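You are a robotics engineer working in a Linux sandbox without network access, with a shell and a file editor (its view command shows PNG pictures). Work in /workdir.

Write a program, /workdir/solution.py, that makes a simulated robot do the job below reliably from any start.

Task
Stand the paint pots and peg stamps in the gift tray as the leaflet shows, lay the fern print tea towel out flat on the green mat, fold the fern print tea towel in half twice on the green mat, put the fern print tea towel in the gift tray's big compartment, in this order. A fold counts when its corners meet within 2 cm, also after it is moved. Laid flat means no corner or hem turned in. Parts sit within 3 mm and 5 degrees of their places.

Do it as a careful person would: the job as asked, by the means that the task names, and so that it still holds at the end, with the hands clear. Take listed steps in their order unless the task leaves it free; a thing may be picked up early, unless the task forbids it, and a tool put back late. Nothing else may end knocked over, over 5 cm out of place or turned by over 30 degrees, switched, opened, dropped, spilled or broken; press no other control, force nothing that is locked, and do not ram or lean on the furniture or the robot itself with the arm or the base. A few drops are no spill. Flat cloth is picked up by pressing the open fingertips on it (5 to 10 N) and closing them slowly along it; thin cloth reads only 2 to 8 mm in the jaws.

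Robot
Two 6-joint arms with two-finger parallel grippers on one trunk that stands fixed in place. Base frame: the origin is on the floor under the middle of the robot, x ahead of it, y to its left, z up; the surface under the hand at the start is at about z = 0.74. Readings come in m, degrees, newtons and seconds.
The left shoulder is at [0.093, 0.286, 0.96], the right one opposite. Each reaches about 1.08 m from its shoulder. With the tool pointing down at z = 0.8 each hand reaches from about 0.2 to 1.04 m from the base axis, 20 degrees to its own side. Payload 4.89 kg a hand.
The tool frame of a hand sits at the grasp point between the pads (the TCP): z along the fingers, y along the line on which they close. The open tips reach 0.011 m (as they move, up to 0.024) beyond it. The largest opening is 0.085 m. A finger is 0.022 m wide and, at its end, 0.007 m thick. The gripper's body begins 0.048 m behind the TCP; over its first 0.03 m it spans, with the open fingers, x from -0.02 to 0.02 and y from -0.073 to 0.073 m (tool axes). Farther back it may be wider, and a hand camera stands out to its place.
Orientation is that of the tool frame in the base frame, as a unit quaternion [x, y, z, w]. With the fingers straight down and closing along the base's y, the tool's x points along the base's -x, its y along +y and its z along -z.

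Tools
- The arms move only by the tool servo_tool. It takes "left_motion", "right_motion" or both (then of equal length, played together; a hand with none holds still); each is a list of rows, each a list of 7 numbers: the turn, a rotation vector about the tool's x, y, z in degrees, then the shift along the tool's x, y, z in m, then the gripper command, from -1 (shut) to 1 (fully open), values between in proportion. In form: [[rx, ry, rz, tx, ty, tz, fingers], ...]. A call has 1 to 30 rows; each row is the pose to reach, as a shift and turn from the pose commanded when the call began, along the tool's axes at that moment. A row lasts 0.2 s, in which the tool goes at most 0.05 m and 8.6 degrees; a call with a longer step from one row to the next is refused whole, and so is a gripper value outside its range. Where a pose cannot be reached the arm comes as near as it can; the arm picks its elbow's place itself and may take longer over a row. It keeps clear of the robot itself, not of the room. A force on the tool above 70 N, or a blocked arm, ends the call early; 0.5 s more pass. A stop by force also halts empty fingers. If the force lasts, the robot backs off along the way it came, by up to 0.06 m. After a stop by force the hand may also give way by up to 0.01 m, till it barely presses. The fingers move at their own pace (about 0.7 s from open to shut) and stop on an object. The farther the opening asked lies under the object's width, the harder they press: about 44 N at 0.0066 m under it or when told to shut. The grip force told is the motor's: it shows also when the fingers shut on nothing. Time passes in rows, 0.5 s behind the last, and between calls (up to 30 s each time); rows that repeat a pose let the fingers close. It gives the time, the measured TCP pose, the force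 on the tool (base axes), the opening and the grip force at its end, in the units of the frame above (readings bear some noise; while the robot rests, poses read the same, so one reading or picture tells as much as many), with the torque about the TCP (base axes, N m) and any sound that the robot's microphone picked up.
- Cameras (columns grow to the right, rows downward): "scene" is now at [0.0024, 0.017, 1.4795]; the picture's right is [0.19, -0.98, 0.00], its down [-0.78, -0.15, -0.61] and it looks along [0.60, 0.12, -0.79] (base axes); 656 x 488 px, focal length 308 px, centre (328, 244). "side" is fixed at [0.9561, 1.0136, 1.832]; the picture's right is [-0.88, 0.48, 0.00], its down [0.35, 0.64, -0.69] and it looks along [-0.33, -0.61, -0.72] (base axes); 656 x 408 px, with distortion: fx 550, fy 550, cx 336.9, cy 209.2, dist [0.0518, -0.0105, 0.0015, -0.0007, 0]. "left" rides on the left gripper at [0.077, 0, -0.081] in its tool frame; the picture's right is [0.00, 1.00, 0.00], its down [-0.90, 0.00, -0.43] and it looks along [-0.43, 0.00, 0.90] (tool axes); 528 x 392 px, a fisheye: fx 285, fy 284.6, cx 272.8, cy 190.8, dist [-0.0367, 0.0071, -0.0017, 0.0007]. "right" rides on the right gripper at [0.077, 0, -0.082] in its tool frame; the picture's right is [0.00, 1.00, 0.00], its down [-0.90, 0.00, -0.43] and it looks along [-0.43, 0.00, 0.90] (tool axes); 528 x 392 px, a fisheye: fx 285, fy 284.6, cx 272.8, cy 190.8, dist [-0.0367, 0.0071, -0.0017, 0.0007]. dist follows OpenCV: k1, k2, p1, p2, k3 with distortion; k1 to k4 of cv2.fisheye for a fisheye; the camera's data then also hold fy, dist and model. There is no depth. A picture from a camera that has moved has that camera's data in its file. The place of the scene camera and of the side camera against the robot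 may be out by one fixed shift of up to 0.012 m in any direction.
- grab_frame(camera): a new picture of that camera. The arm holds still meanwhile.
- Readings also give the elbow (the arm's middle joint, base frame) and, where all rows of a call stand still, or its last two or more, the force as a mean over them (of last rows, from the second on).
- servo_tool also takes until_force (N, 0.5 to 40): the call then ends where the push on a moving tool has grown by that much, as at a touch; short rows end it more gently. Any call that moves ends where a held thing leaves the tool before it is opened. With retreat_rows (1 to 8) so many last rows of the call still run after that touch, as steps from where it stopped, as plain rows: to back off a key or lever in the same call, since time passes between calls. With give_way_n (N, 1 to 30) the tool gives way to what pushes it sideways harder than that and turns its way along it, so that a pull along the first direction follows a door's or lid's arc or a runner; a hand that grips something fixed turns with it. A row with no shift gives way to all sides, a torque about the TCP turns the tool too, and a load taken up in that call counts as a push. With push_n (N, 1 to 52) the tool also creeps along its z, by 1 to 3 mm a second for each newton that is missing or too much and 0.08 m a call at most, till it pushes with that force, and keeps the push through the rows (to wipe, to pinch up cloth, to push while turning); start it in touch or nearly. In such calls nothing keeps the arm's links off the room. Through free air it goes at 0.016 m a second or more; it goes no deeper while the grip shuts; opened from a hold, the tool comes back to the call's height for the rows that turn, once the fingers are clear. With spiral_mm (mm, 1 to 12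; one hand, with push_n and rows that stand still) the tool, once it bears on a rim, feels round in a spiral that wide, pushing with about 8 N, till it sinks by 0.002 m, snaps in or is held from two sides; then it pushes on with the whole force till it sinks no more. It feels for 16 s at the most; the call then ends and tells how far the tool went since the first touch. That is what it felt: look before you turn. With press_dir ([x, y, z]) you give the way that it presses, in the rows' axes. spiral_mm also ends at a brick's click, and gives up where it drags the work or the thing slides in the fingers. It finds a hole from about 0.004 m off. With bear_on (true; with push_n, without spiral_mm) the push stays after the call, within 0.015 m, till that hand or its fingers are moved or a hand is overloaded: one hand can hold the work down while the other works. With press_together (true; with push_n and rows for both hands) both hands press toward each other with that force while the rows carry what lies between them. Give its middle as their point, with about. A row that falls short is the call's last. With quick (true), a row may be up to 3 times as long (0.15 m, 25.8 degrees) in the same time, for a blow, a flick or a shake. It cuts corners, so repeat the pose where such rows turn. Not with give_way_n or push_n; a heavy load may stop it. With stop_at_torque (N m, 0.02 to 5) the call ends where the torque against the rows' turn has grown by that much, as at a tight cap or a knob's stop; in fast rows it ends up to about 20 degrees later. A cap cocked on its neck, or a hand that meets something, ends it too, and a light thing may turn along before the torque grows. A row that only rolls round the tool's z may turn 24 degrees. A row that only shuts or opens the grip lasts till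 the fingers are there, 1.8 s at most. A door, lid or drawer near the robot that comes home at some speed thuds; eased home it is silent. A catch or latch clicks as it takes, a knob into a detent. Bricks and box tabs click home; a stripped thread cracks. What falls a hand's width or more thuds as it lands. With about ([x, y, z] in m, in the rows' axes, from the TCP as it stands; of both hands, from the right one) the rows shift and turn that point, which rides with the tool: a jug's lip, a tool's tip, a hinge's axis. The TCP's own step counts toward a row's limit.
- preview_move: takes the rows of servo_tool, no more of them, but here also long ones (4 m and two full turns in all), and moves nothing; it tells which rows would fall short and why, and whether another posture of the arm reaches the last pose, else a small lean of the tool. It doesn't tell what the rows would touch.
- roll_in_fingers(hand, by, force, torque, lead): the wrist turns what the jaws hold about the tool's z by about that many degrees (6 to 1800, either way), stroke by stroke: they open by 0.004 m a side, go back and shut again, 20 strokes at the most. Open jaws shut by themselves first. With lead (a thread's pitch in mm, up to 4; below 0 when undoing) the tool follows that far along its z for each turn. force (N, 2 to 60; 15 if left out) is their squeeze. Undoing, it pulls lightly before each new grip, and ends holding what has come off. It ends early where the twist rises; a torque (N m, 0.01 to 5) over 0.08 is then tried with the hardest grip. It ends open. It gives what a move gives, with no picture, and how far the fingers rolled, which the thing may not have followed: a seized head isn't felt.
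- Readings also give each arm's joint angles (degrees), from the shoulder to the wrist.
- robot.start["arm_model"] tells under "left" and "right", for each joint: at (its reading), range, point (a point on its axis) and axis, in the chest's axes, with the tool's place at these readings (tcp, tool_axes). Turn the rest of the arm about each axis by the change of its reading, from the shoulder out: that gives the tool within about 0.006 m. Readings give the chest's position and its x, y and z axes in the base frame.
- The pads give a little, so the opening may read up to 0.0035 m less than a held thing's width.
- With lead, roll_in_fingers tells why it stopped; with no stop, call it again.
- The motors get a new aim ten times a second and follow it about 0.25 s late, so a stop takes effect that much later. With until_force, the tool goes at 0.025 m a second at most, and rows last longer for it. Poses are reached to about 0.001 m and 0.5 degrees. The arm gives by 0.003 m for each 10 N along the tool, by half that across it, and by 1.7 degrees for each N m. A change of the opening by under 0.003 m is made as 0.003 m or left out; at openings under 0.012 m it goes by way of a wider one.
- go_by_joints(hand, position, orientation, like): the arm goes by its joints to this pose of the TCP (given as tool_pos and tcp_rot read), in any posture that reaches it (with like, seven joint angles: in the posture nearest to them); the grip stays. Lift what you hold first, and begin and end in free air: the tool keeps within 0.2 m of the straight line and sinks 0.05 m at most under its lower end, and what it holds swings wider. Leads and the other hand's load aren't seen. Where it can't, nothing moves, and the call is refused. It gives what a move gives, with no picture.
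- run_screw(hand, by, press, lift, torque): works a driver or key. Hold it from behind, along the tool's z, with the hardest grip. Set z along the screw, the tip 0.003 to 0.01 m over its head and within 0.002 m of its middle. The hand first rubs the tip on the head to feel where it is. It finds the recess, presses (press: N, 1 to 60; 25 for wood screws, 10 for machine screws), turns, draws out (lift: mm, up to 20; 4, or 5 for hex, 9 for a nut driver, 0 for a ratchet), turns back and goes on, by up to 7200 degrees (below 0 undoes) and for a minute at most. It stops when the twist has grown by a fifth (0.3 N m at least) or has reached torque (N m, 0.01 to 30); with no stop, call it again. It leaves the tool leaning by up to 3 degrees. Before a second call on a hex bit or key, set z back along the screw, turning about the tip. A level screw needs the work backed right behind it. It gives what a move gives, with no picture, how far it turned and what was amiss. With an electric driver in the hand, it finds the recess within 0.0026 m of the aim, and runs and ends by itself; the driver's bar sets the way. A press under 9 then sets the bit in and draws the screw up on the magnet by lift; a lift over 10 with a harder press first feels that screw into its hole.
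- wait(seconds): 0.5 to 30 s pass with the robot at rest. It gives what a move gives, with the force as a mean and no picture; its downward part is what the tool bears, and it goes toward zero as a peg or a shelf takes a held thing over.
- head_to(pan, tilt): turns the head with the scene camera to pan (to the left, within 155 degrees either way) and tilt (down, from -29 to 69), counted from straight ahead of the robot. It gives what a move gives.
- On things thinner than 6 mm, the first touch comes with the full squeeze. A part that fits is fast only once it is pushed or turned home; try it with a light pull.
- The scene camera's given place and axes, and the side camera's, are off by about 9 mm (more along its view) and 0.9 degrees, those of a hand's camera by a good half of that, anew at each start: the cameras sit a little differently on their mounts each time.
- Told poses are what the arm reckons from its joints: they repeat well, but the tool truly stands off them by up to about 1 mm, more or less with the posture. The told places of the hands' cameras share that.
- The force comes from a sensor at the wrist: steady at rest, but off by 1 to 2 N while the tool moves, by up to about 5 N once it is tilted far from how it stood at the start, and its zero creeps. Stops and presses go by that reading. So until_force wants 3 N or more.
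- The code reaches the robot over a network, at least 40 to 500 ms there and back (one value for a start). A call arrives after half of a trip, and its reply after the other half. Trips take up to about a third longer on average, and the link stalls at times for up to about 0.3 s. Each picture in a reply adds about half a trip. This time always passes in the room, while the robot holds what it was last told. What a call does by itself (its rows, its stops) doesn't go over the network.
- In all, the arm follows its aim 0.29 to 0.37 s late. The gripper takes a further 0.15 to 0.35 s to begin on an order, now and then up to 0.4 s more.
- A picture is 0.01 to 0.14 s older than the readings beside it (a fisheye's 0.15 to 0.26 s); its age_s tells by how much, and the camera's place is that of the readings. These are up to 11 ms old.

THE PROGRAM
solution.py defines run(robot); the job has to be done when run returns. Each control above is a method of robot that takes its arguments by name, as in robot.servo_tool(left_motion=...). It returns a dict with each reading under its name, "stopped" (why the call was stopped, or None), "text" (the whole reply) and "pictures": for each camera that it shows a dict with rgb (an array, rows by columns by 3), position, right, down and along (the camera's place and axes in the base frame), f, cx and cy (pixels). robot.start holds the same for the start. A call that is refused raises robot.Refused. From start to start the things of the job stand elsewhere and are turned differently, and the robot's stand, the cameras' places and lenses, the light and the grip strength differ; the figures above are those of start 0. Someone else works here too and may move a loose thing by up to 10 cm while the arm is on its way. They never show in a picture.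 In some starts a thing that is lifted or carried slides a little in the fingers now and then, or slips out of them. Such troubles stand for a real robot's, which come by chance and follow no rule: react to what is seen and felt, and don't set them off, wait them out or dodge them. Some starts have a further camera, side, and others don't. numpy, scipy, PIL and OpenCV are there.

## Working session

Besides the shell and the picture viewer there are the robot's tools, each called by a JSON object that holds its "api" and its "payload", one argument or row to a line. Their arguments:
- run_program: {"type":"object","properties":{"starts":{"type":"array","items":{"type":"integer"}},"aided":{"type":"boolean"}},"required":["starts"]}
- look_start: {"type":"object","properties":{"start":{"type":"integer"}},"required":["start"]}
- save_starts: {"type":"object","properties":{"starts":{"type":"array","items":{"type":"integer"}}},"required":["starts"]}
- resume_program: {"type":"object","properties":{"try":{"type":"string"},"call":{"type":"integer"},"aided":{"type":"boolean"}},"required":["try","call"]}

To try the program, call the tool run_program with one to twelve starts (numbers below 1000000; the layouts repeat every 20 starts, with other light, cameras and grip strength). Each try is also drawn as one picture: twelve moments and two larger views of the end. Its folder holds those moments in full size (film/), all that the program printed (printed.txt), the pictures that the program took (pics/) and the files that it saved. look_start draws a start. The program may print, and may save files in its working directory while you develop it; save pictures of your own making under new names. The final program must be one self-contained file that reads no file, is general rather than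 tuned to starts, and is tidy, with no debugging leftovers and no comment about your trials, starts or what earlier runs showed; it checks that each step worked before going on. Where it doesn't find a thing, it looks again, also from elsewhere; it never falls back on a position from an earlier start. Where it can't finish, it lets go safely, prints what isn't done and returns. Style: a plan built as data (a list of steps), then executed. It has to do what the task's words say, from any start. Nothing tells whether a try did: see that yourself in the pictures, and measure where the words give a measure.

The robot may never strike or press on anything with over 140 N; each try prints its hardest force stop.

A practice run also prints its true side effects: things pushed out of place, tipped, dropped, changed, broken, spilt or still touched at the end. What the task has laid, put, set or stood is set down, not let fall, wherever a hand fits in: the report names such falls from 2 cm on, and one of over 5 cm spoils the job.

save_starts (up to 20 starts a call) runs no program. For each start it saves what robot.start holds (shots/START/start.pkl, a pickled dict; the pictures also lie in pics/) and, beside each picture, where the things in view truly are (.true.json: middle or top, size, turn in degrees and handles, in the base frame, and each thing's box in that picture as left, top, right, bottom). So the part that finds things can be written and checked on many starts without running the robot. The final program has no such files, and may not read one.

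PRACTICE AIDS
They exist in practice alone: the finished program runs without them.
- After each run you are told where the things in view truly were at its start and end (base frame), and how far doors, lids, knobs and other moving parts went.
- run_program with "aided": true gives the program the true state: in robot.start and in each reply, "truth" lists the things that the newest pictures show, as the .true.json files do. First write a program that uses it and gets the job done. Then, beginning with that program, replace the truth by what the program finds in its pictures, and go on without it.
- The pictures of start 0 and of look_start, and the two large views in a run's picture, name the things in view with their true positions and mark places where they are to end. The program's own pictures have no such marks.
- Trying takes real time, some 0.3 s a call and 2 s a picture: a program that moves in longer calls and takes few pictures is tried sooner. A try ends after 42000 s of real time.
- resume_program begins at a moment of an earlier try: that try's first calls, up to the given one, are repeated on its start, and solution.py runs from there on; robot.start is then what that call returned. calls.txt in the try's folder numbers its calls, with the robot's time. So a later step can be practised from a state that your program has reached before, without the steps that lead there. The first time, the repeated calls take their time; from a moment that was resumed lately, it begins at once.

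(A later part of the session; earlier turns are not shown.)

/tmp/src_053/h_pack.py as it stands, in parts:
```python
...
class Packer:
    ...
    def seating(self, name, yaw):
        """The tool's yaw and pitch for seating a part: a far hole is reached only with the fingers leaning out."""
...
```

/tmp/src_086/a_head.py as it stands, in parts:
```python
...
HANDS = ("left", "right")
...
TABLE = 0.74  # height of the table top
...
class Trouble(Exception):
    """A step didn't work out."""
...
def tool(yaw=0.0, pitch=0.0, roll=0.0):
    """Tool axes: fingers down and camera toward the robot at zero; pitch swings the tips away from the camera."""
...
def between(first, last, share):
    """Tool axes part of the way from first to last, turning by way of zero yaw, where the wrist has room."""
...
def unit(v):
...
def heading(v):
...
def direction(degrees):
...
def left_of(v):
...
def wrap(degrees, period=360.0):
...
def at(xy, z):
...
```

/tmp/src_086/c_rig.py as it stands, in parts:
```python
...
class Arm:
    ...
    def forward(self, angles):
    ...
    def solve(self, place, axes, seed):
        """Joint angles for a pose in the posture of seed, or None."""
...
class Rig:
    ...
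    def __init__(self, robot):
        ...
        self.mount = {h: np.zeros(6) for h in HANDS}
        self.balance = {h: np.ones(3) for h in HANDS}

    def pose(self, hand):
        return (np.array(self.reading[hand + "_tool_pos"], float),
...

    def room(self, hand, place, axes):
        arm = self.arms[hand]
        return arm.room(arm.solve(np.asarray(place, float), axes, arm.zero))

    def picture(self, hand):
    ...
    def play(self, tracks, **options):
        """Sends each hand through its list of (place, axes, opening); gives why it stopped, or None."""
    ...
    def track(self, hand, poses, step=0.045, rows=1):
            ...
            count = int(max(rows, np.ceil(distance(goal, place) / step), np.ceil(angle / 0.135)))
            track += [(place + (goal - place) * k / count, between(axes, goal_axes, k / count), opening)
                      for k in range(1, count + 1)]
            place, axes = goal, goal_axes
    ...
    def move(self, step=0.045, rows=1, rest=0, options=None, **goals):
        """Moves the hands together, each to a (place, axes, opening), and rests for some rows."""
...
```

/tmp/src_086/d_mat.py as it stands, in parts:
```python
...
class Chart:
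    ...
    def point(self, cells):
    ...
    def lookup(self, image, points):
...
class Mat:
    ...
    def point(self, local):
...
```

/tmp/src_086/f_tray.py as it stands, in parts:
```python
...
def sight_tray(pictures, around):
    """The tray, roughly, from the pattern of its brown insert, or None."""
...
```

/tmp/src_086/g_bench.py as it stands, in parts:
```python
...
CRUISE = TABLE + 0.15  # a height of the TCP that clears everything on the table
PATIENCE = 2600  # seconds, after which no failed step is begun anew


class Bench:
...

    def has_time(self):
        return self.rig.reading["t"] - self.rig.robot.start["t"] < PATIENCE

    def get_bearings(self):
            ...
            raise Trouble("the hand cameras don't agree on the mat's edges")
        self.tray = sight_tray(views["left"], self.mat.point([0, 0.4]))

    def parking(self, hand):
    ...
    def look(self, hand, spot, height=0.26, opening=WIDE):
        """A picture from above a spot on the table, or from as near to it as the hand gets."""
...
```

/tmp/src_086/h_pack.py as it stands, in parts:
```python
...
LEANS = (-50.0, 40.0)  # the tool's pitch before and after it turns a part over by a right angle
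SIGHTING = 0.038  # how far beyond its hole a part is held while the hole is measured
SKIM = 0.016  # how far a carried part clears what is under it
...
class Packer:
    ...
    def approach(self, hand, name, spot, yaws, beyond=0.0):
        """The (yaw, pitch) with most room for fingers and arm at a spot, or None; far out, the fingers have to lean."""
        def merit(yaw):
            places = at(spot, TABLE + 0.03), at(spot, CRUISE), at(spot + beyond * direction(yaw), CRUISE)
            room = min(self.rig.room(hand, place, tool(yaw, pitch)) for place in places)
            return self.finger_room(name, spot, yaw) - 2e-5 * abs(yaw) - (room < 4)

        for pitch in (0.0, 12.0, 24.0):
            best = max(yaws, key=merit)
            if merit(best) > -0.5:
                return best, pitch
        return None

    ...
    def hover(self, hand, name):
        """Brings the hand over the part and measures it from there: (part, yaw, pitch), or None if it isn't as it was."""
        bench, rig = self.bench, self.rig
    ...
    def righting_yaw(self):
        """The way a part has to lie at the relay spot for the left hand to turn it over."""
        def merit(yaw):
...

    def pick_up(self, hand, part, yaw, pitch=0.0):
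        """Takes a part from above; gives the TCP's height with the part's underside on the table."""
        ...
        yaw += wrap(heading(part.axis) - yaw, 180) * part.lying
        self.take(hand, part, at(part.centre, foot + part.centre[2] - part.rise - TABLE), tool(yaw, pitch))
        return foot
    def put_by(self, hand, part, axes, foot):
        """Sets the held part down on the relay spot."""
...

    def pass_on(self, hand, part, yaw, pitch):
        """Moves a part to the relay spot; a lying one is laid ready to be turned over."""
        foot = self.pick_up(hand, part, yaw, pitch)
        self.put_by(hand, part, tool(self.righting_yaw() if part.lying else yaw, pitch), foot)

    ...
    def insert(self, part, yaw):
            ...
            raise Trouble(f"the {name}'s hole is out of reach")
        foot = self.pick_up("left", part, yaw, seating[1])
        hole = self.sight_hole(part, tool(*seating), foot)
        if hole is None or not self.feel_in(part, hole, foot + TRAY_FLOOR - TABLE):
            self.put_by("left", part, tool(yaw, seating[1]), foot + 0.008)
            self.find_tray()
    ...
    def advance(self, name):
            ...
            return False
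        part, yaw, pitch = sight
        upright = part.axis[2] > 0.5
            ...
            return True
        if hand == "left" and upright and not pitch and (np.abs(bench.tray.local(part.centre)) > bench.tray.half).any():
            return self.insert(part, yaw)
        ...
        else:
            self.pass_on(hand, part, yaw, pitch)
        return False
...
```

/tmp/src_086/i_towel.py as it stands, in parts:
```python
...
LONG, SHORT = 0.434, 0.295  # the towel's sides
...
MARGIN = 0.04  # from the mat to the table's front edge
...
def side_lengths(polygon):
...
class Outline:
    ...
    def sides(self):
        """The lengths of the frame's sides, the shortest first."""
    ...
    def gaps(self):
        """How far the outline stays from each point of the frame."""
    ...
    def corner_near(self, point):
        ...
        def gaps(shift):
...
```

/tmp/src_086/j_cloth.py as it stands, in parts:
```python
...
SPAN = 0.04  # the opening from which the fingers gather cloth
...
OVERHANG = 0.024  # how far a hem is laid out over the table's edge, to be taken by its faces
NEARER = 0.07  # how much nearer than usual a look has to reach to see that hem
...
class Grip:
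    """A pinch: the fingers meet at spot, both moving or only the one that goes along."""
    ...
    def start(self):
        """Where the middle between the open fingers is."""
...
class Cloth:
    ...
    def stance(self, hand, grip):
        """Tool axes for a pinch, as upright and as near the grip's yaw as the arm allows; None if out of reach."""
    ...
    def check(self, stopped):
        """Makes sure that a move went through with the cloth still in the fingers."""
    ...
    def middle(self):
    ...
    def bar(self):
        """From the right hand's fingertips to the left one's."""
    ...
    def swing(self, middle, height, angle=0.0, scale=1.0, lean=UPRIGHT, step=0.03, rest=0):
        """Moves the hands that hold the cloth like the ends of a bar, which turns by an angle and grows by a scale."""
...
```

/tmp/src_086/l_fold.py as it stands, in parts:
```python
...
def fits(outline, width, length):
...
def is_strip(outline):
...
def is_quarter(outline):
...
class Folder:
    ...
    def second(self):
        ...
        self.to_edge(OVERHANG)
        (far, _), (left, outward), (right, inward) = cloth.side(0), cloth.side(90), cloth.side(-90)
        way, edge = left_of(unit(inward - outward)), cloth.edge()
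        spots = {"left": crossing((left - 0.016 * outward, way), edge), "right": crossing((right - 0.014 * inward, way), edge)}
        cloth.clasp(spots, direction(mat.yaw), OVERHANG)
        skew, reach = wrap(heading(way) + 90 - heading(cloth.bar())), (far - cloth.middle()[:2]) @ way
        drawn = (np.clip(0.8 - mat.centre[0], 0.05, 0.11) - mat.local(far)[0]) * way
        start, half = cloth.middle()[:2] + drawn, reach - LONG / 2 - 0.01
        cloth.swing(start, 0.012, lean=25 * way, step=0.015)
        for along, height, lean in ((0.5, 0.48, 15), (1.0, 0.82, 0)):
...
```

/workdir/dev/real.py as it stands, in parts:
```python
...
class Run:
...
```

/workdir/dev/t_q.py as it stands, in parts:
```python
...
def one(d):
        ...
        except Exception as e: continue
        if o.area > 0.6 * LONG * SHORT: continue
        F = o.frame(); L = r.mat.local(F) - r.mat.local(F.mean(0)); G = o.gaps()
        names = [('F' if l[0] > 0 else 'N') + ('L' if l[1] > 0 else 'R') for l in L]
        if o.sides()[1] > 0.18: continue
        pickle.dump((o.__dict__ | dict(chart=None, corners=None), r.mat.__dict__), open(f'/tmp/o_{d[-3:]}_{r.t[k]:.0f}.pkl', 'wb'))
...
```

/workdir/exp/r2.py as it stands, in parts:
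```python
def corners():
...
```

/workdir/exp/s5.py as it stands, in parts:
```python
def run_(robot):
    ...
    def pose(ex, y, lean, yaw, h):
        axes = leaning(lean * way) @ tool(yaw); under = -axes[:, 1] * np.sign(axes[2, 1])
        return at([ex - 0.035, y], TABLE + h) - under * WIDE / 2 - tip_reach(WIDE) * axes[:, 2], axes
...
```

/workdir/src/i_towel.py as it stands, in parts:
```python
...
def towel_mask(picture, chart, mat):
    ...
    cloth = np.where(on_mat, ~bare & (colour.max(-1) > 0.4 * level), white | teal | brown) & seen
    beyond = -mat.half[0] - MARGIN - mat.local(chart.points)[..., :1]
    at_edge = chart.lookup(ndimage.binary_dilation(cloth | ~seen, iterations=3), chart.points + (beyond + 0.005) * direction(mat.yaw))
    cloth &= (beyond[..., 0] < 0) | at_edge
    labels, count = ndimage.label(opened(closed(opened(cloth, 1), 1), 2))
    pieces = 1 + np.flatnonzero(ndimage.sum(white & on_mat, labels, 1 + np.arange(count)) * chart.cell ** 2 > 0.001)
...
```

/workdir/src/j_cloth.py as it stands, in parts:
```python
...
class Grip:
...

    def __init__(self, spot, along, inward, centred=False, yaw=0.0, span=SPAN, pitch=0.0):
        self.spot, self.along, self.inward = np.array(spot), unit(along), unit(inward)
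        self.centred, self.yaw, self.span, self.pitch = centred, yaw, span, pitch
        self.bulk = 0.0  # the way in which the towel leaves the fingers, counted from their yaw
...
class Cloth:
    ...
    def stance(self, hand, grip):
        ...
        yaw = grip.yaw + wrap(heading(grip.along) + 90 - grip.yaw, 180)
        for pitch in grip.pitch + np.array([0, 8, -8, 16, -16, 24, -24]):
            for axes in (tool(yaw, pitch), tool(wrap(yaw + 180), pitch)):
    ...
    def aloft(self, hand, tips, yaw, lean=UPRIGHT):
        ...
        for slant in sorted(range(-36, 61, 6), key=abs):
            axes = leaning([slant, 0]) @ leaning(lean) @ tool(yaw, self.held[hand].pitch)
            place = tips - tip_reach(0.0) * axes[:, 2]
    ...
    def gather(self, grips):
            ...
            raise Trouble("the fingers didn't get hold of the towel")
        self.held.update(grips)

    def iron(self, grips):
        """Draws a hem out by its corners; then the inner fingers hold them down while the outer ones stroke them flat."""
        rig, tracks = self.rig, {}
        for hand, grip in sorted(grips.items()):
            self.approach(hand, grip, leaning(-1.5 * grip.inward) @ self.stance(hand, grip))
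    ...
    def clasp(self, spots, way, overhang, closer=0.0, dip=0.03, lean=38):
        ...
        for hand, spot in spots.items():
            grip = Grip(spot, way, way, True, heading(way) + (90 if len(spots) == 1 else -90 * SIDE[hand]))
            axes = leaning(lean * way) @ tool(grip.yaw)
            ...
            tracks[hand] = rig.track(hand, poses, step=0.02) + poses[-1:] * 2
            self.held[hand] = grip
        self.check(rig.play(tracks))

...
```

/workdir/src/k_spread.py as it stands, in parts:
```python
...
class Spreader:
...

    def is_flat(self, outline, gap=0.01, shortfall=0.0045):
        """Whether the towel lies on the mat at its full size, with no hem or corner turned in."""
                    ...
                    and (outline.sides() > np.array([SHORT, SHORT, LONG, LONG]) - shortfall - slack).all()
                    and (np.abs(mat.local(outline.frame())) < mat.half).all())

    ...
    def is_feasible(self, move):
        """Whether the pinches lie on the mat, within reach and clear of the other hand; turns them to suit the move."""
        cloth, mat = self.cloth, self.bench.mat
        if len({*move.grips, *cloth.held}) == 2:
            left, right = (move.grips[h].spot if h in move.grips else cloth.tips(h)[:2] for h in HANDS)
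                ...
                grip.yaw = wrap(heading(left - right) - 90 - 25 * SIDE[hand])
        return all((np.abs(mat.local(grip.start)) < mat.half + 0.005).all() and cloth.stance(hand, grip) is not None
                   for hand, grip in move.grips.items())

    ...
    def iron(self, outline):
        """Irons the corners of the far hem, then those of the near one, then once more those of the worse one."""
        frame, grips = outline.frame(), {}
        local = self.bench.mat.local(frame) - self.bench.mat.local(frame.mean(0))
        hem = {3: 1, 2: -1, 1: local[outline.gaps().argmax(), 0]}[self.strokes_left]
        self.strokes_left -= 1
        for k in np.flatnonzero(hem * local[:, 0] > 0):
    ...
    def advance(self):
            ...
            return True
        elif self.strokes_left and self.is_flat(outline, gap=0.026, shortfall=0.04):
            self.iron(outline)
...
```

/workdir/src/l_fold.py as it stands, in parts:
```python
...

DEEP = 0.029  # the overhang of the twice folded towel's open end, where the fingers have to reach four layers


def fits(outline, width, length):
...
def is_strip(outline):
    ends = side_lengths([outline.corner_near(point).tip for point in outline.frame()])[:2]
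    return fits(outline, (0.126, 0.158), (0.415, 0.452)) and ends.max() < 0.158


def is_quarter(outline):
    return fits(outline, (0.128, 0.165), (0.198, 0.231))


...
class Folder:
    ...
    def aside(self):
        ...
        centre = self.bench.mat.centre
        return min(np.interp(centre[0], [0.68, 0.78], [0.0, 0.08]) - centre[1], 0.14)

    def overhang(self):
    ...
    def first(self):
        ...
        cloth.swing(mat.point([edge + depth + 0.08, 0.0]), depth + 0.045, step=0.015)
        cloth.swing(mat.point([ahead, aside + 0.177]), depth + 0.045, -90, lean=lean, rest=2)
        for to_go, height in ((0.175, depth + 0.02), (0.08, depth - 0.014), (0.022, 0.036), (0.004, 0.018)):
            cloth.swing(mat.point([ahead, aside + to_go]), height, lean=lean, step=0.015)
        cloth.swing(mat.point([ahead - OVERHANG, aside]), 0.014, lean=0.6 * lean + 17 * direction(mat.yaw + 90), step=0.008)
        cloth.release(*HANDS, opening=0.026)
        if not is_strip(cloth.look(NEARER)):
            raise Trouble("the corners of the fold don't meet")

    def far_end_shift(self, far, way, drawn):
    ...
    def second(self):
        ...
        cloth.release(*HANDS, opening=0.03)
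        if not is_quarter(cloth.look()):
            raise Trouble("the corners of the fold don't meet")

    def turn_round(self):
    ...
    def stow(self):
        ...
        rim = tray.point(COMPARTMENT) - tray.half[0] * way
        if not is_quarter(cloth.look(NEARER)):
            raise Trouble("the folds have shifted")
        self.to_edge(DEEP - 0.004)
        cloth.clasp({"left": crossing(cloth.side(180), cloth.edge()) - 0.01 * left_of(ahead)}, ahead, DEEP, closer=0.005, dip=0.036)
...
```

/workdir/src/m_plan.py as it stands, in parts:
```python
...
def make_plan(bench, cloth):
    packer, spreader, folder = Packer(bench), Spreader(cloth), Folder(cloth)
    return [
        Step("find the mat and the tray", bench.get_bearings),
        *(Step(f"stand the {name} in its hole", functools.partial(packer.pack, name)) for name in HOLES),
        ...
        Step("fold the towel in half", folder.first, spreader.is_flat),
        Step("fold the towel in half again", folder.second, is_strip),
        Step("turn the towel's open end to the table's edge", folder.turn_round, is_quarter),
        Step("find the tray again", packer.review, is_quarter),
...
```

```bash
cd /workdir; python - <<'E'
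import re
def sub(f, a, b, n=1):
    s = open('src/' + f).read(); assert s.count(a) == n, (f, a, s.count(a)); open('src/' + f, 'w').write(s.replace(a, b))
# --- wall
sub('c_rig.py', '''        self.balance = {h: np.ones(3) for h in HANDS}
''', '''        self.balance = {h: np.ones(3) for h in HANDS}
        self.wall = None  # a point of the plane that the wrists must not cross, and its normal
''')
sub('c_rig.py', '''    def room(self, hand, place, axes):
        arm = self.arms[hand]
        return arm.room(arm.solve(np.asarray(place, float), axes, arm.zero))
''', '''    def wall_gap(self, hand, place, axes):
        """How far the wrist stays from the wall with the hand at a pose, where that is near."""
        arm, near = self.arms[hand], self.wall is not None and (place - self.wall[0]) @ self.wall[1] < 0.25
        angles = arm.solve(place, axes, arm.zero) if near else None
        return np.inf if angles is None else (arm.forward(angles)[2][3] - self.wall[0]) @ self.wall[1]

    def off_wall(self, hand, place, axes):
        """The pose, shifted as far as the wrist needs to pass the wall."""
        lack = 0.008 - self.wall_gap(hand, place, axes)
        return place + lack * self.wall[1] if lack > 0 else place, axes

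    def room(self, hand, place, axes):
        """The arm's room at a pose, in degrees; 3 mm from the wall count as one."""
        arm, place = self.arms[hand], np.asarray(place, float)
        return min(arm.room(arm.solve(place, axes, arm.zero)), self.wall_gap(hand, place, axes) / 0.003)
''')
sub('c_rig.py', '''            track += [(place + (goal - place) * k / count, between(axes, goal_axes, k / count), opening)
''', '''            track += [(*self.off_wall(hand, place + (goal - place) * k / count, between(axes, goal_axes, k / count)), opening)
''')
sub('g_bench.py', '''PATIENCE = 2600  # seconds, after which no failed step is begun anew
''', '''WALL = 0.593  # how far to the right of the mat's middle a wrist meets the wall
PATIENCE = 2600  # seconds, after which no failed step is begun anew
''')
sub('g_bench.py', '''    def has_time(self):
        return self.rig.reading["t"] - self.rig.robot.start["t"] < PATIENCE
''', '''    def has_time(self, seconds=0.0):
        return self.rig.reading["t"] - self.rig.robot.start["t"] + seconds < PATIENCE
''')
sub('g_bench.py', '''        self.tray = sight_tray(views["left"], self.mat.point([0, 0.4]))
''', '''        rig.wall = at(self.mat.point([0, -WALL]), 0.0), at(direction(self.mat.yaw + 90), 0.0)
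        self.tray = sight_tray(views["left"], self.mat.point([0, 0.4]))
''')
sub('h_pack.py', '''SIGHTING = 0.038''', '''TILTS = ((0, 0), (12, 0), (24, 0), (-12, 0), (-24, 0), (0, -10), (0, -18))  # pitch and roll of a grasp, the best first
SIGHTING = 0.038''')
sub('h_pack.py', '''        """The (yaw, pitch) with most room for fingers and arm at a spot, or None; far out, the fingers have to lean."""''',
 '''        """The (yaw, pitch, roll) with most room for fingers and arm at a spot, or None; far out, the fingers have to lean."""''')
sub('h_pack.py', '''place, tool(yaw, pitch)) for place in places)''', '''place, tool(yaw, *tilt)) for place in places)''')
sub('h_pack.py', '''        for pitch in (0.0, 12.0, 24.0):
            best = max(yaws, key=merit)
            if merit(best) > -0.5:
                return best, pitch
''', '''        for tilt in TILTS:
            best = max(yaws, key=merit)
            if merit(best) > -0.5:
                return best, *tilt
''')
sub('h_pack.py', '''(part, yaw, pitch), or None if it isn't as it was."""''', '''(part, *grasp), or None if it isn't as it was."""''')
sub('h_pack.py', '''def pick_up(self, hand, part, yaw, pitch=0.0):''', '''def pick_up(self, hand, part, yaw, tilt):''')
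sub('h_pack.py', '''part.rise - TABLE), tool(yaw, pitch))''', '''part.rise - TABLE), tool(yaw, *tilt))''')
sub('h_pack.py', '''    def pass_on(self, hand, part, yaw, pitch):''', '''    def pass_on(self, hand, part, yaw, tilt):''')
sub('h_pack.py', '''        foot = self.pick_up(hand, part, yaw, pitch)
        self.put_by(hand, part, tool(self.righting_yaw() if part.lying else yaw, pitch), foot)''', '''        foot = self.pick_up(hand, part, yaw, tilt)
        self.put_by(hand, part, tool(self.righting_yaw() if part.lying else yaw, *tilt), foot)''')
sub('h_pack.py', '''yaw, seating[1])
''', '''yaw, seating[1:])
''')
sub('h_pack.py', '''tool(yaw, seating[1]), foot''', '''tool(yaw, *seating[1:]), foot''')
sub('h_pack.py', '''part, yaw, pitch = sight''', '''part, yaw, *tilt = sight''')
sub('h_pack.py', '''upright and not pitch and''', '''upright and not any(tilt) and''')
sub('h_pack.py', '''self.pass_on(hand, part, yaw, pitch)''', '''self.pass_on(hand, part, yaw, tilt)''')
# --- mask beyond the edge
sub('i_towel.py', '''    beyond = -mat.half[0] - MARGIN - mat.local(chart.points)[..., :1]
    at_edge = chart.lookup(ndimage.binary_dilation(cloth | ~seen, iterations=3), chart.points + (beyond + 0.005) * direction(mat.yaw))
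    cloth &= (beyond[..., 0] < 0) | at_edge
''', '''    beyond = -mat.half[0] - MARGIN - mat.local(chart.points)[..., 0]
    brink = chart.points + (beyond[..., None] + 0.005) * direction(mat.yaw)
    floor = (beyond > 0.05) | (white & (green < 0.7 * chart.lookup(green, brink)))
    cloth &= (beyond < 0) | (chart.lookup(ndimage.binary_dilation(cloth | ~seen, iterations=3), brink) & ~floor)
''')
# --- cloth
sub('j_cloth.py', '''yaw=0.0, span=SPAN, pitch=0.0):''', '''yaw=0.0, span=SPAN):''')
sub('j_cloth.py', '''self.centred, self.yaw, self.span, self.pitch = centred, yaw, span, pitch''', '''self.centred, self.yaw, self.span = centred, yaw, span''')
sub('j_cloth.py', '''for pitch in grip.pitch + np.array([0, 8, -8, 16, -16, 24, -24]):''', '''for pitch in (0, 8, -8, 16, -16, 24, -24):''')
sub('j_cloth.py', '''tool(yaw, self.held[hand].pitch)''', '''tool(yaw)''')
sub('j_cloth.py', '''        rig, tracks = self.rig, {}
        arc = [''', '''        rig, grips, tracks = self.rig, {}, {}
        arc = [''')
sub('j_cloth.py', '''            grip = Grip(spot, way, way, True, heading(way)''', '''            grip = grips[hand] = Grip(spot, way, way, True, heading(way)''')
sub('j_cloth.py', '''            self.held[hand] = grip
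        self.check(rig.play(tracks))''', '''        self.held.update(grips)
        self.check(rig.play(tracks))''')
# --- spreading
sub('k_spread.py', '''gap=0.01, shortfall=0.0045):''', '''gap=0.01, shortfall=0.0045, stray=0.0):''')
sub('k_spread.py', '''(np.abs(mat.local(outline.frame())) < mat.half).all())''', '''(np.abs(mat.local(outline.frame())) < mat.half + stray).all())''')
sub('k_spread.py', '''gap=0.026, shortfall=0.04):''', '''gap=0.026, shortfall=0.04, stray=0.03):''')
sub('k_spread.py', '''        """Irons the corners of the far hem, then those of the near one, then once more those of the worse one."""
        frame, grips = outline.frame(), {}
        local = self.bench.mat.local(frame) - self.bench.mat.local(frame.mean(0))
        hem = {3: 1, 2: -1, 1: local[outline.gaps().argmax(), 0]}[self.strokes_left]
''', '''        """Irons the corners of the far hem, then of the near one, then of the worse one or the one that draws the towel onto the mat."""
        mat, frame, grips = self.bench.mat, outline.frame(), {}
        ahead, local = mat.local(frame)[:, 0], mat.local(frame) - mat.local(frame.mean(0))
        last = -ahead.mean() if np.abs(ahead).max() > mat.half[0] else local[outline.gaps().argmax(), 0]
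        hem = {3: 1, 2: -1, 1: last}[self.strokes_left]
''')
sub('k_spread.py', '''within reach and clear of the other hand; turns them to suit the move."""
        cloth, mat = self.cloth, self.bench.mat
''', '''within reach and clear of the tray and the other hand; turns them to suit the move."""
        cloth, mat, tray = self.cloth, self.bench.mat, self.bench.tray
''')
sub('k_spread.py', '''        return all((np.abs(mat.local(grip.start)) < mat.half + 0.005).all() and cloth.stance(hand, grip) is not None
                   for hand, grip in move.grips.items())''', '''        return all((np.abs(mat.local(grip.start)) < mat.half + 0.005).all() and (np.abs(tray.local(grip.start)) > tray.half + 0.04).any()
                   and cloth.stance(hand, grip) is not None for hand, grip in move.grips.items())''')
# --- folds
sub('l_fold.py', '''    ends = side_lengths([outline.corner_near(point).tip for point in outline.frame()])[:2]
    return fits(outline, (0.126, 0.158), (0.415, 0.452)) and ends.max() < 0.158
''', '''    ends = side_lengths([outline.corner_near(point).tip for point in outline.frame()])[:2]
    return fits(outline, (0.126, 0.158), (0.41, 0.452)) and ends.max() < 0.162
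''')
sub('l_fold.py', '''(0.198, 0.231))
''', '''(0.186, 0.231))


def is_neat(outline):
    """Whether a fold is evenly wide and fills its corners."""
    return outline.sides()[1] - outline.sides()[0] < 0.0115 and outline.gaps().max() < 0.0115
''')
sub('l_fold.py', '''where the fingers have to reach four layers
''', '''where the fingers have to reach four layers
REFOLD = 1200  # seconds that are allowed for spreading and folding the towel once more
''')
sub('l_fold.py', '''- centre[1], 0.14)
''', '''- centre[1], 0.11)

    def inspect(self, shape, nearer=NEARER):
        """Makes sure that the towel has a shape; while there is time to fold it anew, it has to be neat as well."""
        outline = self.cloth.look(nearer)
        if not shape(outline) or (self.bench.has_time(REFOLD) and not is_neat(outline)):
            raise Trouble("the corners of the fold don't meet")
''')
sub('l_fold.py', '''aside + 0.177]), depth + 0.045, -90, lean=lean, rest=2)
        for to_go, height in ((0.175, depth + 0.02), (0.08, depth - 0.014), (0.022, 0.036), (0.004, 0.018)):
            cloth.swing(mat.point([ahead, aside + to_go]), height, lean=lean, step=0.015)
''', '''aside + 0.207]), depth + 0.045, -90, lean=lean, rest=2)
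        for to_go, height in ((0.205, depth + 0.02), (0.11, depth - 0.014), (0.052, 0.036), (0.034, 0.018)):
            cloth.swing(mat.point([ahead, aside + to_go]), height, lean=lean, step=0.015)
        cloth.swing(mat.point([ahead - OVERHANG, aside + 0.028]), 0.016, lean=lean, step=0.008)
''')
sub('l_fold.py', '''        if not is_strip(cloth.look(NEARER)):
            raise Trouble("the corners of the fold don't meet")
''', '''        self.inspect(is_strip)
''')
sub('l_fold.py', '''        if not is_quarter(cloth.look()):
            raise Trouble("the corners of the fold don't meet")
''', '''        self.inspect(is_quarter, 0.0)
''')
sub('l_fold.py', '''        if not is_quarter(cloth.look(NEARER)):
            raise Trouble("the folds have shifted")
''', '''        self.inspect(is_quarter)
''')
E
grep -n "class Chart" -A32 src/b_camera.py src/d_mat.py | cut -d- -f3- | head -50; cat dev/cache.py
```

```text
src/d_mat.py:25:class Chart:
    """A square grid on the table, on which pictures are seen from above."""

    def __init__(self, centre, half, cell):
        self.cell = cell
        self.origin = np.asarray(centre, float)[:2] - half
        columns, rows = np.ceil(2 * np.broadcast_to(half, 2) / cell).astype(int)
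        self.points = self.point(np.stack(np.meshgrid(np.arange(columns), np.arange(rows)), -1))

    def point(self, cells):
        return self.origin + np.asarray(cells) * self.cell

    def index(self, points):
        return (np.asarray(points)[..., :2] - self.origin) / self.cell

    def view(self, picture, image, z):
        return picture.sample(image, picture.project(at(self.points, z)))

    def lookup(self, image, points):
        column, row = np.moveaxis(np.round(self.index(points)).astype(int), -1, 0)
        return image[np.clip(row, 0, image.shape[0] - 1), np.clip(column, 0, image.shape[1] - 1)]


def disc(radius):
    return cv2.getStructuringElement(cv2.MORPH_ELLIPSE, (2 * int(round(radius)) + 1,) * 2)


def opened(mask, radius):
    return cv2.morphologyEx(mask.astype(np.uint8), cv2.MORPH_OPEN, disc(radius)) > 0


def closed(mask, radius):
    return cv2.morphologyEx(mask.astype(np.uint8), cv2.MORPH_CLOSE, disc(radius)) > 0
import sys, re; sys.path.insert(0, 'dev')
from real import *
def slim(o): return {k: v for k, v in o.__dict__.items() if k in ('points', 'heights', 'area', 'centre', 'ferns')}
def fat(s):
    o = Outline.__new__(Outline); o.__dict__.update(s); o.corners = o.find_corners(); return o
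def folds_of(d):
    f = '/tmp/folds_' + os.path.basename(d) + '.pkl'
    if not os.path.exists(f):
        out = []; seen = []; fresh = False
        def load(n):
            j = json.load(open(f'{d}/{n}.json')); return slim(Outline([getpic(g, f'{d}/{p}.png') for p in j['pics']], Mat(*j['mat'], TABLE), NEARER))
        cur = None
        for l in open(d + '/log.txt'):
            m = re.search(r'\] (o\d\d) area', l)
            if m: seen.append(m.group(1)); fresh = True
            if '] FOLD' not in l or not fresh: continue
            C = np.array(re.findall(r'[abcd]\((-?\d+),(-?\d+),(-?\d+)\)', l), float); fresh = False
            if len(C) != 4: continue
            if np.linalg.norm(C[:, None] - C, axis=2).max() > 300: cur = dict(name=d[6:].replace('_start', '/'), flat=load(seen[-2]), strip=load(seen[-1]), S=C)
            elif cur: out.append(dict(cur, quarter=load(seen[-1]), Q=C)); cur = None
        pickle.dump(out, open(f, 'wb'))
    return [{k: fat(v) if isinstance(v, dict) else v for k, v in c.items()} for c in pickle.load(open(f, 'rb'))]
def cases(*pats): return [c for p in pats for d in sorted(glob.glob('runs/' + p)) for c in folds_of(d)]
```

```bash
cd /workdir; python - <<'E'
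def sub(f, a, b, n=1):
    s = open('src/' + f).read(); assert s.count(a) == n, (f, a, s.count(a)); open('src/' + f, 'w').write(s.replace(a, b))
sub('l_fold.py', '''    def inspect(self, shape, nearer=NEARER):
        """Makes sure that the towel has a shape; while there is time to fold it anew, it has to be neat as well."""
        outline = self.cloth.look(nearer)
        if not shape(outline) or (self.bench.has_time(REFOLD) and not is_neat(outline)):
''', '''    def accepts(self, shape, outline):
        """Whether an outline has a shape; while there is time to fold the towel anew, it has to be neat as well."""
        return shape(outline) and (is_neat(outline) or not self.bench.has_time(REFOLD))

    def inspect(self, shape, nearer=NEARER):
        if not self.accepts(shape, self.cloth.look(nearer)):
''')
sub('m_plan.py', '''Folder(cloth)
''', '''Folder(cloth)
    strip, quarter = (functools.partial(folder.accepts, shape) for shape in (is_strip, is_quarter))
''')
sub('m_plan.py', ', is_strip),', ', strip),')
sub('m_plan.py', ', is_quarter),', ', quarter),', 3)
sub('l_fold.py', '''(far, _), (left, outward)''', '''(far, onward), (left, outward)''')
sub('l_fold.py', '''left_of(unit(inward - outward))''', '''left_of(unit(inward - 3 * outward))''')
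sub('l_fold.py', '''        skew, reach = wrap(heading(way) + 90 - heading(cloth.bar())), (far - cloth.middle()[:2]) @ way
''', '''        skew = wrap(heading(way) + 90 - heading(cloth.bar()))
        reach = (far + SHORT / 8 * left_of(onward) - cloth.middle()[:2]) @ way
''')
sub('l_fold.py', '''reach - LONG / 2 - 0.01
''', '''reach - LONG / 2 - 0.011
''')
E
./final.sh; sed -i 's/if o.area > 0.6 \* LONG \* SHORT: continue/if o.area > 0.6 * LONG * SHORT and r.mat.local(o.points)[:, 0].min() > -r.mat.half[0] - MARGIN: continue/; s/if o.sides()\[1\] > 0.18: continue/if o.gaps().max() > 0.03 and o.area < 0.8 * LONG * SHORT: continue/' dev/t_q.py; time python dev/t_q.py | cut -c1-100
```

```text
ATTR? outline min 567
2277 solution.py
120 t806 sides [135. 152. 425. 447.] FL6.0 FR2.3 NL1.0 NR10.3 ends [125. 150.] hmax 14 strip True q 
120 t857 sides [149. 150. 217. 219.] FL5.9 FR1.5 NL7.1 NR3.1 ends [152. 155.] hmax 22 strip False q 
120 t894 sides [143. 153. 213. 218.] FL5.0 FR4.4 NL1.7 NR6.0 ends [142. 153.] hmax 31 strip False q 
121 t866 sides [147. 149. 427. 428.] FL4.1 FR2.7 NL6.2 NR3.1 ends [147. 149.] hmax 15 strip True q F
121 t909 sides [153. 155. 220. 223.] FL6.0 FR3.1 NL5.2 NR4.0 ends [152. 153.] hmax 14 strip False q 
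121 t946 sides [145. 159. 213. 215.] FL3.6 FR8.9 NL3.8 NR3.3 ends [149. 156.] hmax 24 strip False q 
123 t1243 sides [143. 147. 434. 439.] FL6.1 FR1.7 NL2.2 NR4.1 ends [146. 158.] hmax 14 strip True q 
123 t1253 sides [143. 147. 433. 438.] FL6.2 FR0.3 NL2.5 NR3.8 ends [146. 157.] hmax 13 strip True q 
123 t1260 sides [142. 147. 363. 366.] FL5.3 FR1.8 NL3.4 NR2.9 ends [146. 152.] hmax 12 strip False q
123 t1345 sides [141. 261. 379. 388.] FL3.0 FR1.2 NL13.2 NR8.9 ends [118. 240.] hmax 23 strip False 
123 t2130 sides [135. 153. 421. 442.] FL4.1 FR6.6 NL9.7 NR3.2 ends [137. 147.] hmax 15 strip True q 
123 t2184 sides [146. 154. 218. 225.] FL7.2 FR5.2 NL2.1 NR5.7 ends [148. 153.] hmax 17 strip False q
123 t2224 sides [142. 155. 211. 221.] FL5.0 FR5.0 NL3.5 NR2.1 ends [152. 155.] hmax 17 strip False q
127 t1100 sides [136. 140. 433. 440.] FL3.8 FR3.2 NL1.9 NR6.2 ends [138. 144.] hmax 11 strip True q 
127 t1157 sides [138. 140. 219. 222.] FL2.0 FR3.8 NL5.3 NR4.2 ends [138. 140.] hmax 14 strip False q
127 t1198 sides [137. 139. 218. 219.] FL4.6 FR3.6 NL2.5 NR7.4 ends [133. 139.] hmax 14 strip False q
129 t846 sides [149. 150. 434. 441.] FL4.3 FR3.6 NL1.3 NR0.5 ends [146. 151.] hmax 11 strip True q F
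129 t903 sides [153. 154. 221. 221.] FL2.6 FR3.2 NL5.4 NR3.5 ends [153. 155.] hmax 15 strip False q 
129 t945 sides [152. 154. 220. 221.] FL3.0 FR4.5 NL3.8 NR6.0 ends [151. 156.] hmax 15 strip False q 
130 t885 sides [147. 149. 432. 441.] FL3.1 FR1.2 NL3.9 NR0.6 ends [147. 151.] hmax 12 strip True q F
130 t937 sides [151. 155. 217. 225.] FL6.9 FR2.1 NL3.9 NR3.2 ends [152. 153.] hmax 11 strip False q 
130 t976 sides [148. 152. 215. 218.] FL4.1 FR2.1 NL2.2 NR6.9 ends [143. 154.] hmax 17 strip False q 
132 t1091 sides [148. 152. 435. 438.] FL5.5 FR1.7 NL2.9 NR0.9 ends [151. 152.] hmax 10 strip True q 
132 t1142 sides [153. 154. 219. 221.] FL3.3 FR3.0 NL6.0 NR4.6 ends [153. 154.] hmax 14 strip False q
132 t1185 sides [153. 154. 216. 217.] FL4.2 FR4.3 NL2.5 NR6.1 ends [153. 154.] hmax 15 strip False q
133 t756 sides [149. 152. 422. 435.] FL4.4 FR1.2 NL3.1 NR2.3 ends [150. 151.] hmax 13 strip True q F
133 t809 sides [152. 152. 219. 222.] FL3.4 FR2.9 NL4.6 NR3.9 ends [152. 152.] hmax 10 strip False q 
133 t851 sides [149. 152. 196. 207.] FL3.8 FR4.2 NL4.1 NR7.1 ends [149. 152.] hmax 12 strip False q 
133 t862 sides [150. 152. 197. 206.] FL3.9 FR3.5 NL5.2 NR6.8 ends [149. 153.] hmax 13 strip False q 
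133 t870 sides [132. 135. 157. 166.] FL9.3 FR8.9 NL4.3 NR1.9 ends [132. 137.] hmax 11 strip False q 
133 t882 sides [132. 135. 157. 166.] FL9.5 FR8.8 NL4.1 NR1.7 ends [132. 137.] hmax 11 strip False q 
133 t910 sides [132. 132. 158. 162.] FL4.7 FR10.1 NL4.6 NR2.2 ends [134. 138.] hmax 8 strip False q 
133 t922 sides [133. 133. 156. 161.] FL4.4 FR9.6 NL3.7 NR0.5 ends [139. 152.] hmax 10 strip False q 
133 t1021 sides [107. 136. 150. 176.] FL22.7 FR12.7 NL10.8 NR16.0 ends [112. 119.] hmax 28 strip Fal
133 t1255 sides [285. 285. 393. 422.] FL6.0 FR7.8 NL2.5 NR3.2 ends [287. 296.] hmax 24 strip False q
133 t1300 sides [253. 258. 391. 427.] FL5.9 FR11.2 NL3.7 NR4.9 ends [252. 260.] hmax 22 strip False 
133 t1339 sides [254. 260. 387. 425.] FL9.4 FR11.1 NL4.2 NR5.4 ends [263. 278.] hmax 20 strip False 
133 t1375 sides [255. 267. 389. 408.] FL8.6 FR5.8 NL5.7 NR1.4 ends [247. 265.] hmax 23 strip False q
133 t1534 sides [289. 293. 388. 440.] FL8.8 FR2.4 NL0.4 NR6.8 ends [293. 328.] hmax 33 strip False q
133 t1578 sides [254. 262. 393. 440.] FL9.0 FR3.6 NL5.7 NR3.6 ends [254. 271.] hmax 15 strip False q
133 t1614 sides [253. 272. 398. 426.] FL10.4 FR5.3 NL5.4 NR4.4 ends [251. 293.] hmax 14 strip False 
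133 t1792 sides [286. 288. 398. 442.] FL10.1 FR1.7 NL2.1 NR2.3 ends [294. 301.] hmax 13 strip False 
133 t1835 sides [320. 443. 501. 967.] FL504.2 NL9.6 NR3.0 NR24.2 ends [  0. 305.] hmax 13 strip Fals
133 t1871 sides [258. 268. 401. 432.] FL12.1 FR6.0 NL5.6 NR4.4 ends [264. 299.] hmax 13 strip False 
133 t2054 sides [291. 294. 391. 447.] FL11.7 FR5.6 NL1.8 NR2.5 ends [293. 300.] hmax 12 strip False 
133 t2097 sides [ 119.  439. 2358. 2446.] FL11.8 FR1.1 FR117.1 NR2027.6 ends [  0. 305.] hmax 13 str
133 t2407 sides [154. 234. 293. 509.] FL8.4 FR16.6 NL6.0 NR15.4 ends [153. 266.] hmax 20 strip False
135 t1582 sides [147. 149. 433. 433.] FL6.3 FR3.0 NL5.6 NR3.7 ends [144. 149.] hmax 10 strip True q 
135 t1638 sides [149. 151. 215. 227.] FL13.3 FR5.8 NL2.9 NR4.0 ends [140. 153.] hmax 22 strip False 
135 t1679 sides [146. 153. 213. 223.] FL5.2 FR2.4 NL7.7 NR14.8 ends [117. 152.] hmax 19 strip False 
136 t950 sides [151. 151. 428. 433.] FL2.4 FR0.8 NL5.0 NR1.4 ends [148. 152.] hmax 13 strip True q F
136 t1004 sides [151. 153. 219. 222.] FL1.9 FR3.2 NL4.0 NR4.1 ends [154. 154.] hmax 11 strip False q
136 t1042 sides [150. 153. 211. 216.] FL4.3 FR3.2 NL3.0 NR3.5 ends [151. 154.] hmax 11 strip False q
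138 t1048 sides [147. 152. 432. 438.] FL6.1 FR1.3 NL3.4 NR2.2 ends [147. 151.] hmax 10 strip True q 
138 t1106 sides [152. 154. 218. 220.] FL2.4 FR1.4 NL5.8 NR2.9 ends [152. 154.] hmax 13 strip False q
138 t1147 sides [151. 154. 216. 216.] FL3.7 FR5.1 NL4.7 NR3.4 ends [150. 153.] hmax 13 strip False q
real	0m28.228s
user	0m38.743s
sys	0m4.997s
```

```bash
cd /workdir; sed -n 565,568p solution.py; cat > dev/t_e.py <<'E'
from real import *
r = Run('runs/086_start133'); ims = []
for k in r.looks():
    if min(abs(r.t[k] - t) for t in (1835, 2097, 1792)) > 1.5: continue
    o = r.outline(k)
    for j in range(3):
        p = r.pic(k + j); ch = o.chart; im = np.clip(ch.view(p, p.rgb.astype(np.float32), TABLE), 0, 255).astype(np.uint8); m = towel_mask(p, ch, r.mat)[0]
        im[m & ~ndimage.binary_erosion(m)] = (255, 0, 0)
        for q in ch.index(o.points).astype(int): cv2.circle(im, tuple(int(v) for v in q), 0, (0, 0, 255))
        cv2.polylines(im, [ch.index(o.frame()).astype(np.int32)], True, (255, 255, 0))
        ims.append(np.ascontiguousarray(im.transpose(1, 0, 2)[::-1, ::-1]))
sheet(ims, 3)
E
python dev/t_e.py
```

```text
    """The sum of the votes inside the part's silhouette, and the silhouette's area."""
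    outline = part.outline(picture)
    low = np.maximum(np.floor(outline.min(0)), 0).astype(int)
    patch = votes[low[1]:max(int(outline[:, 1].max()) + 2, 0), low[0]:max(int(outline[:, 0].max()) + 2, 0)]
```

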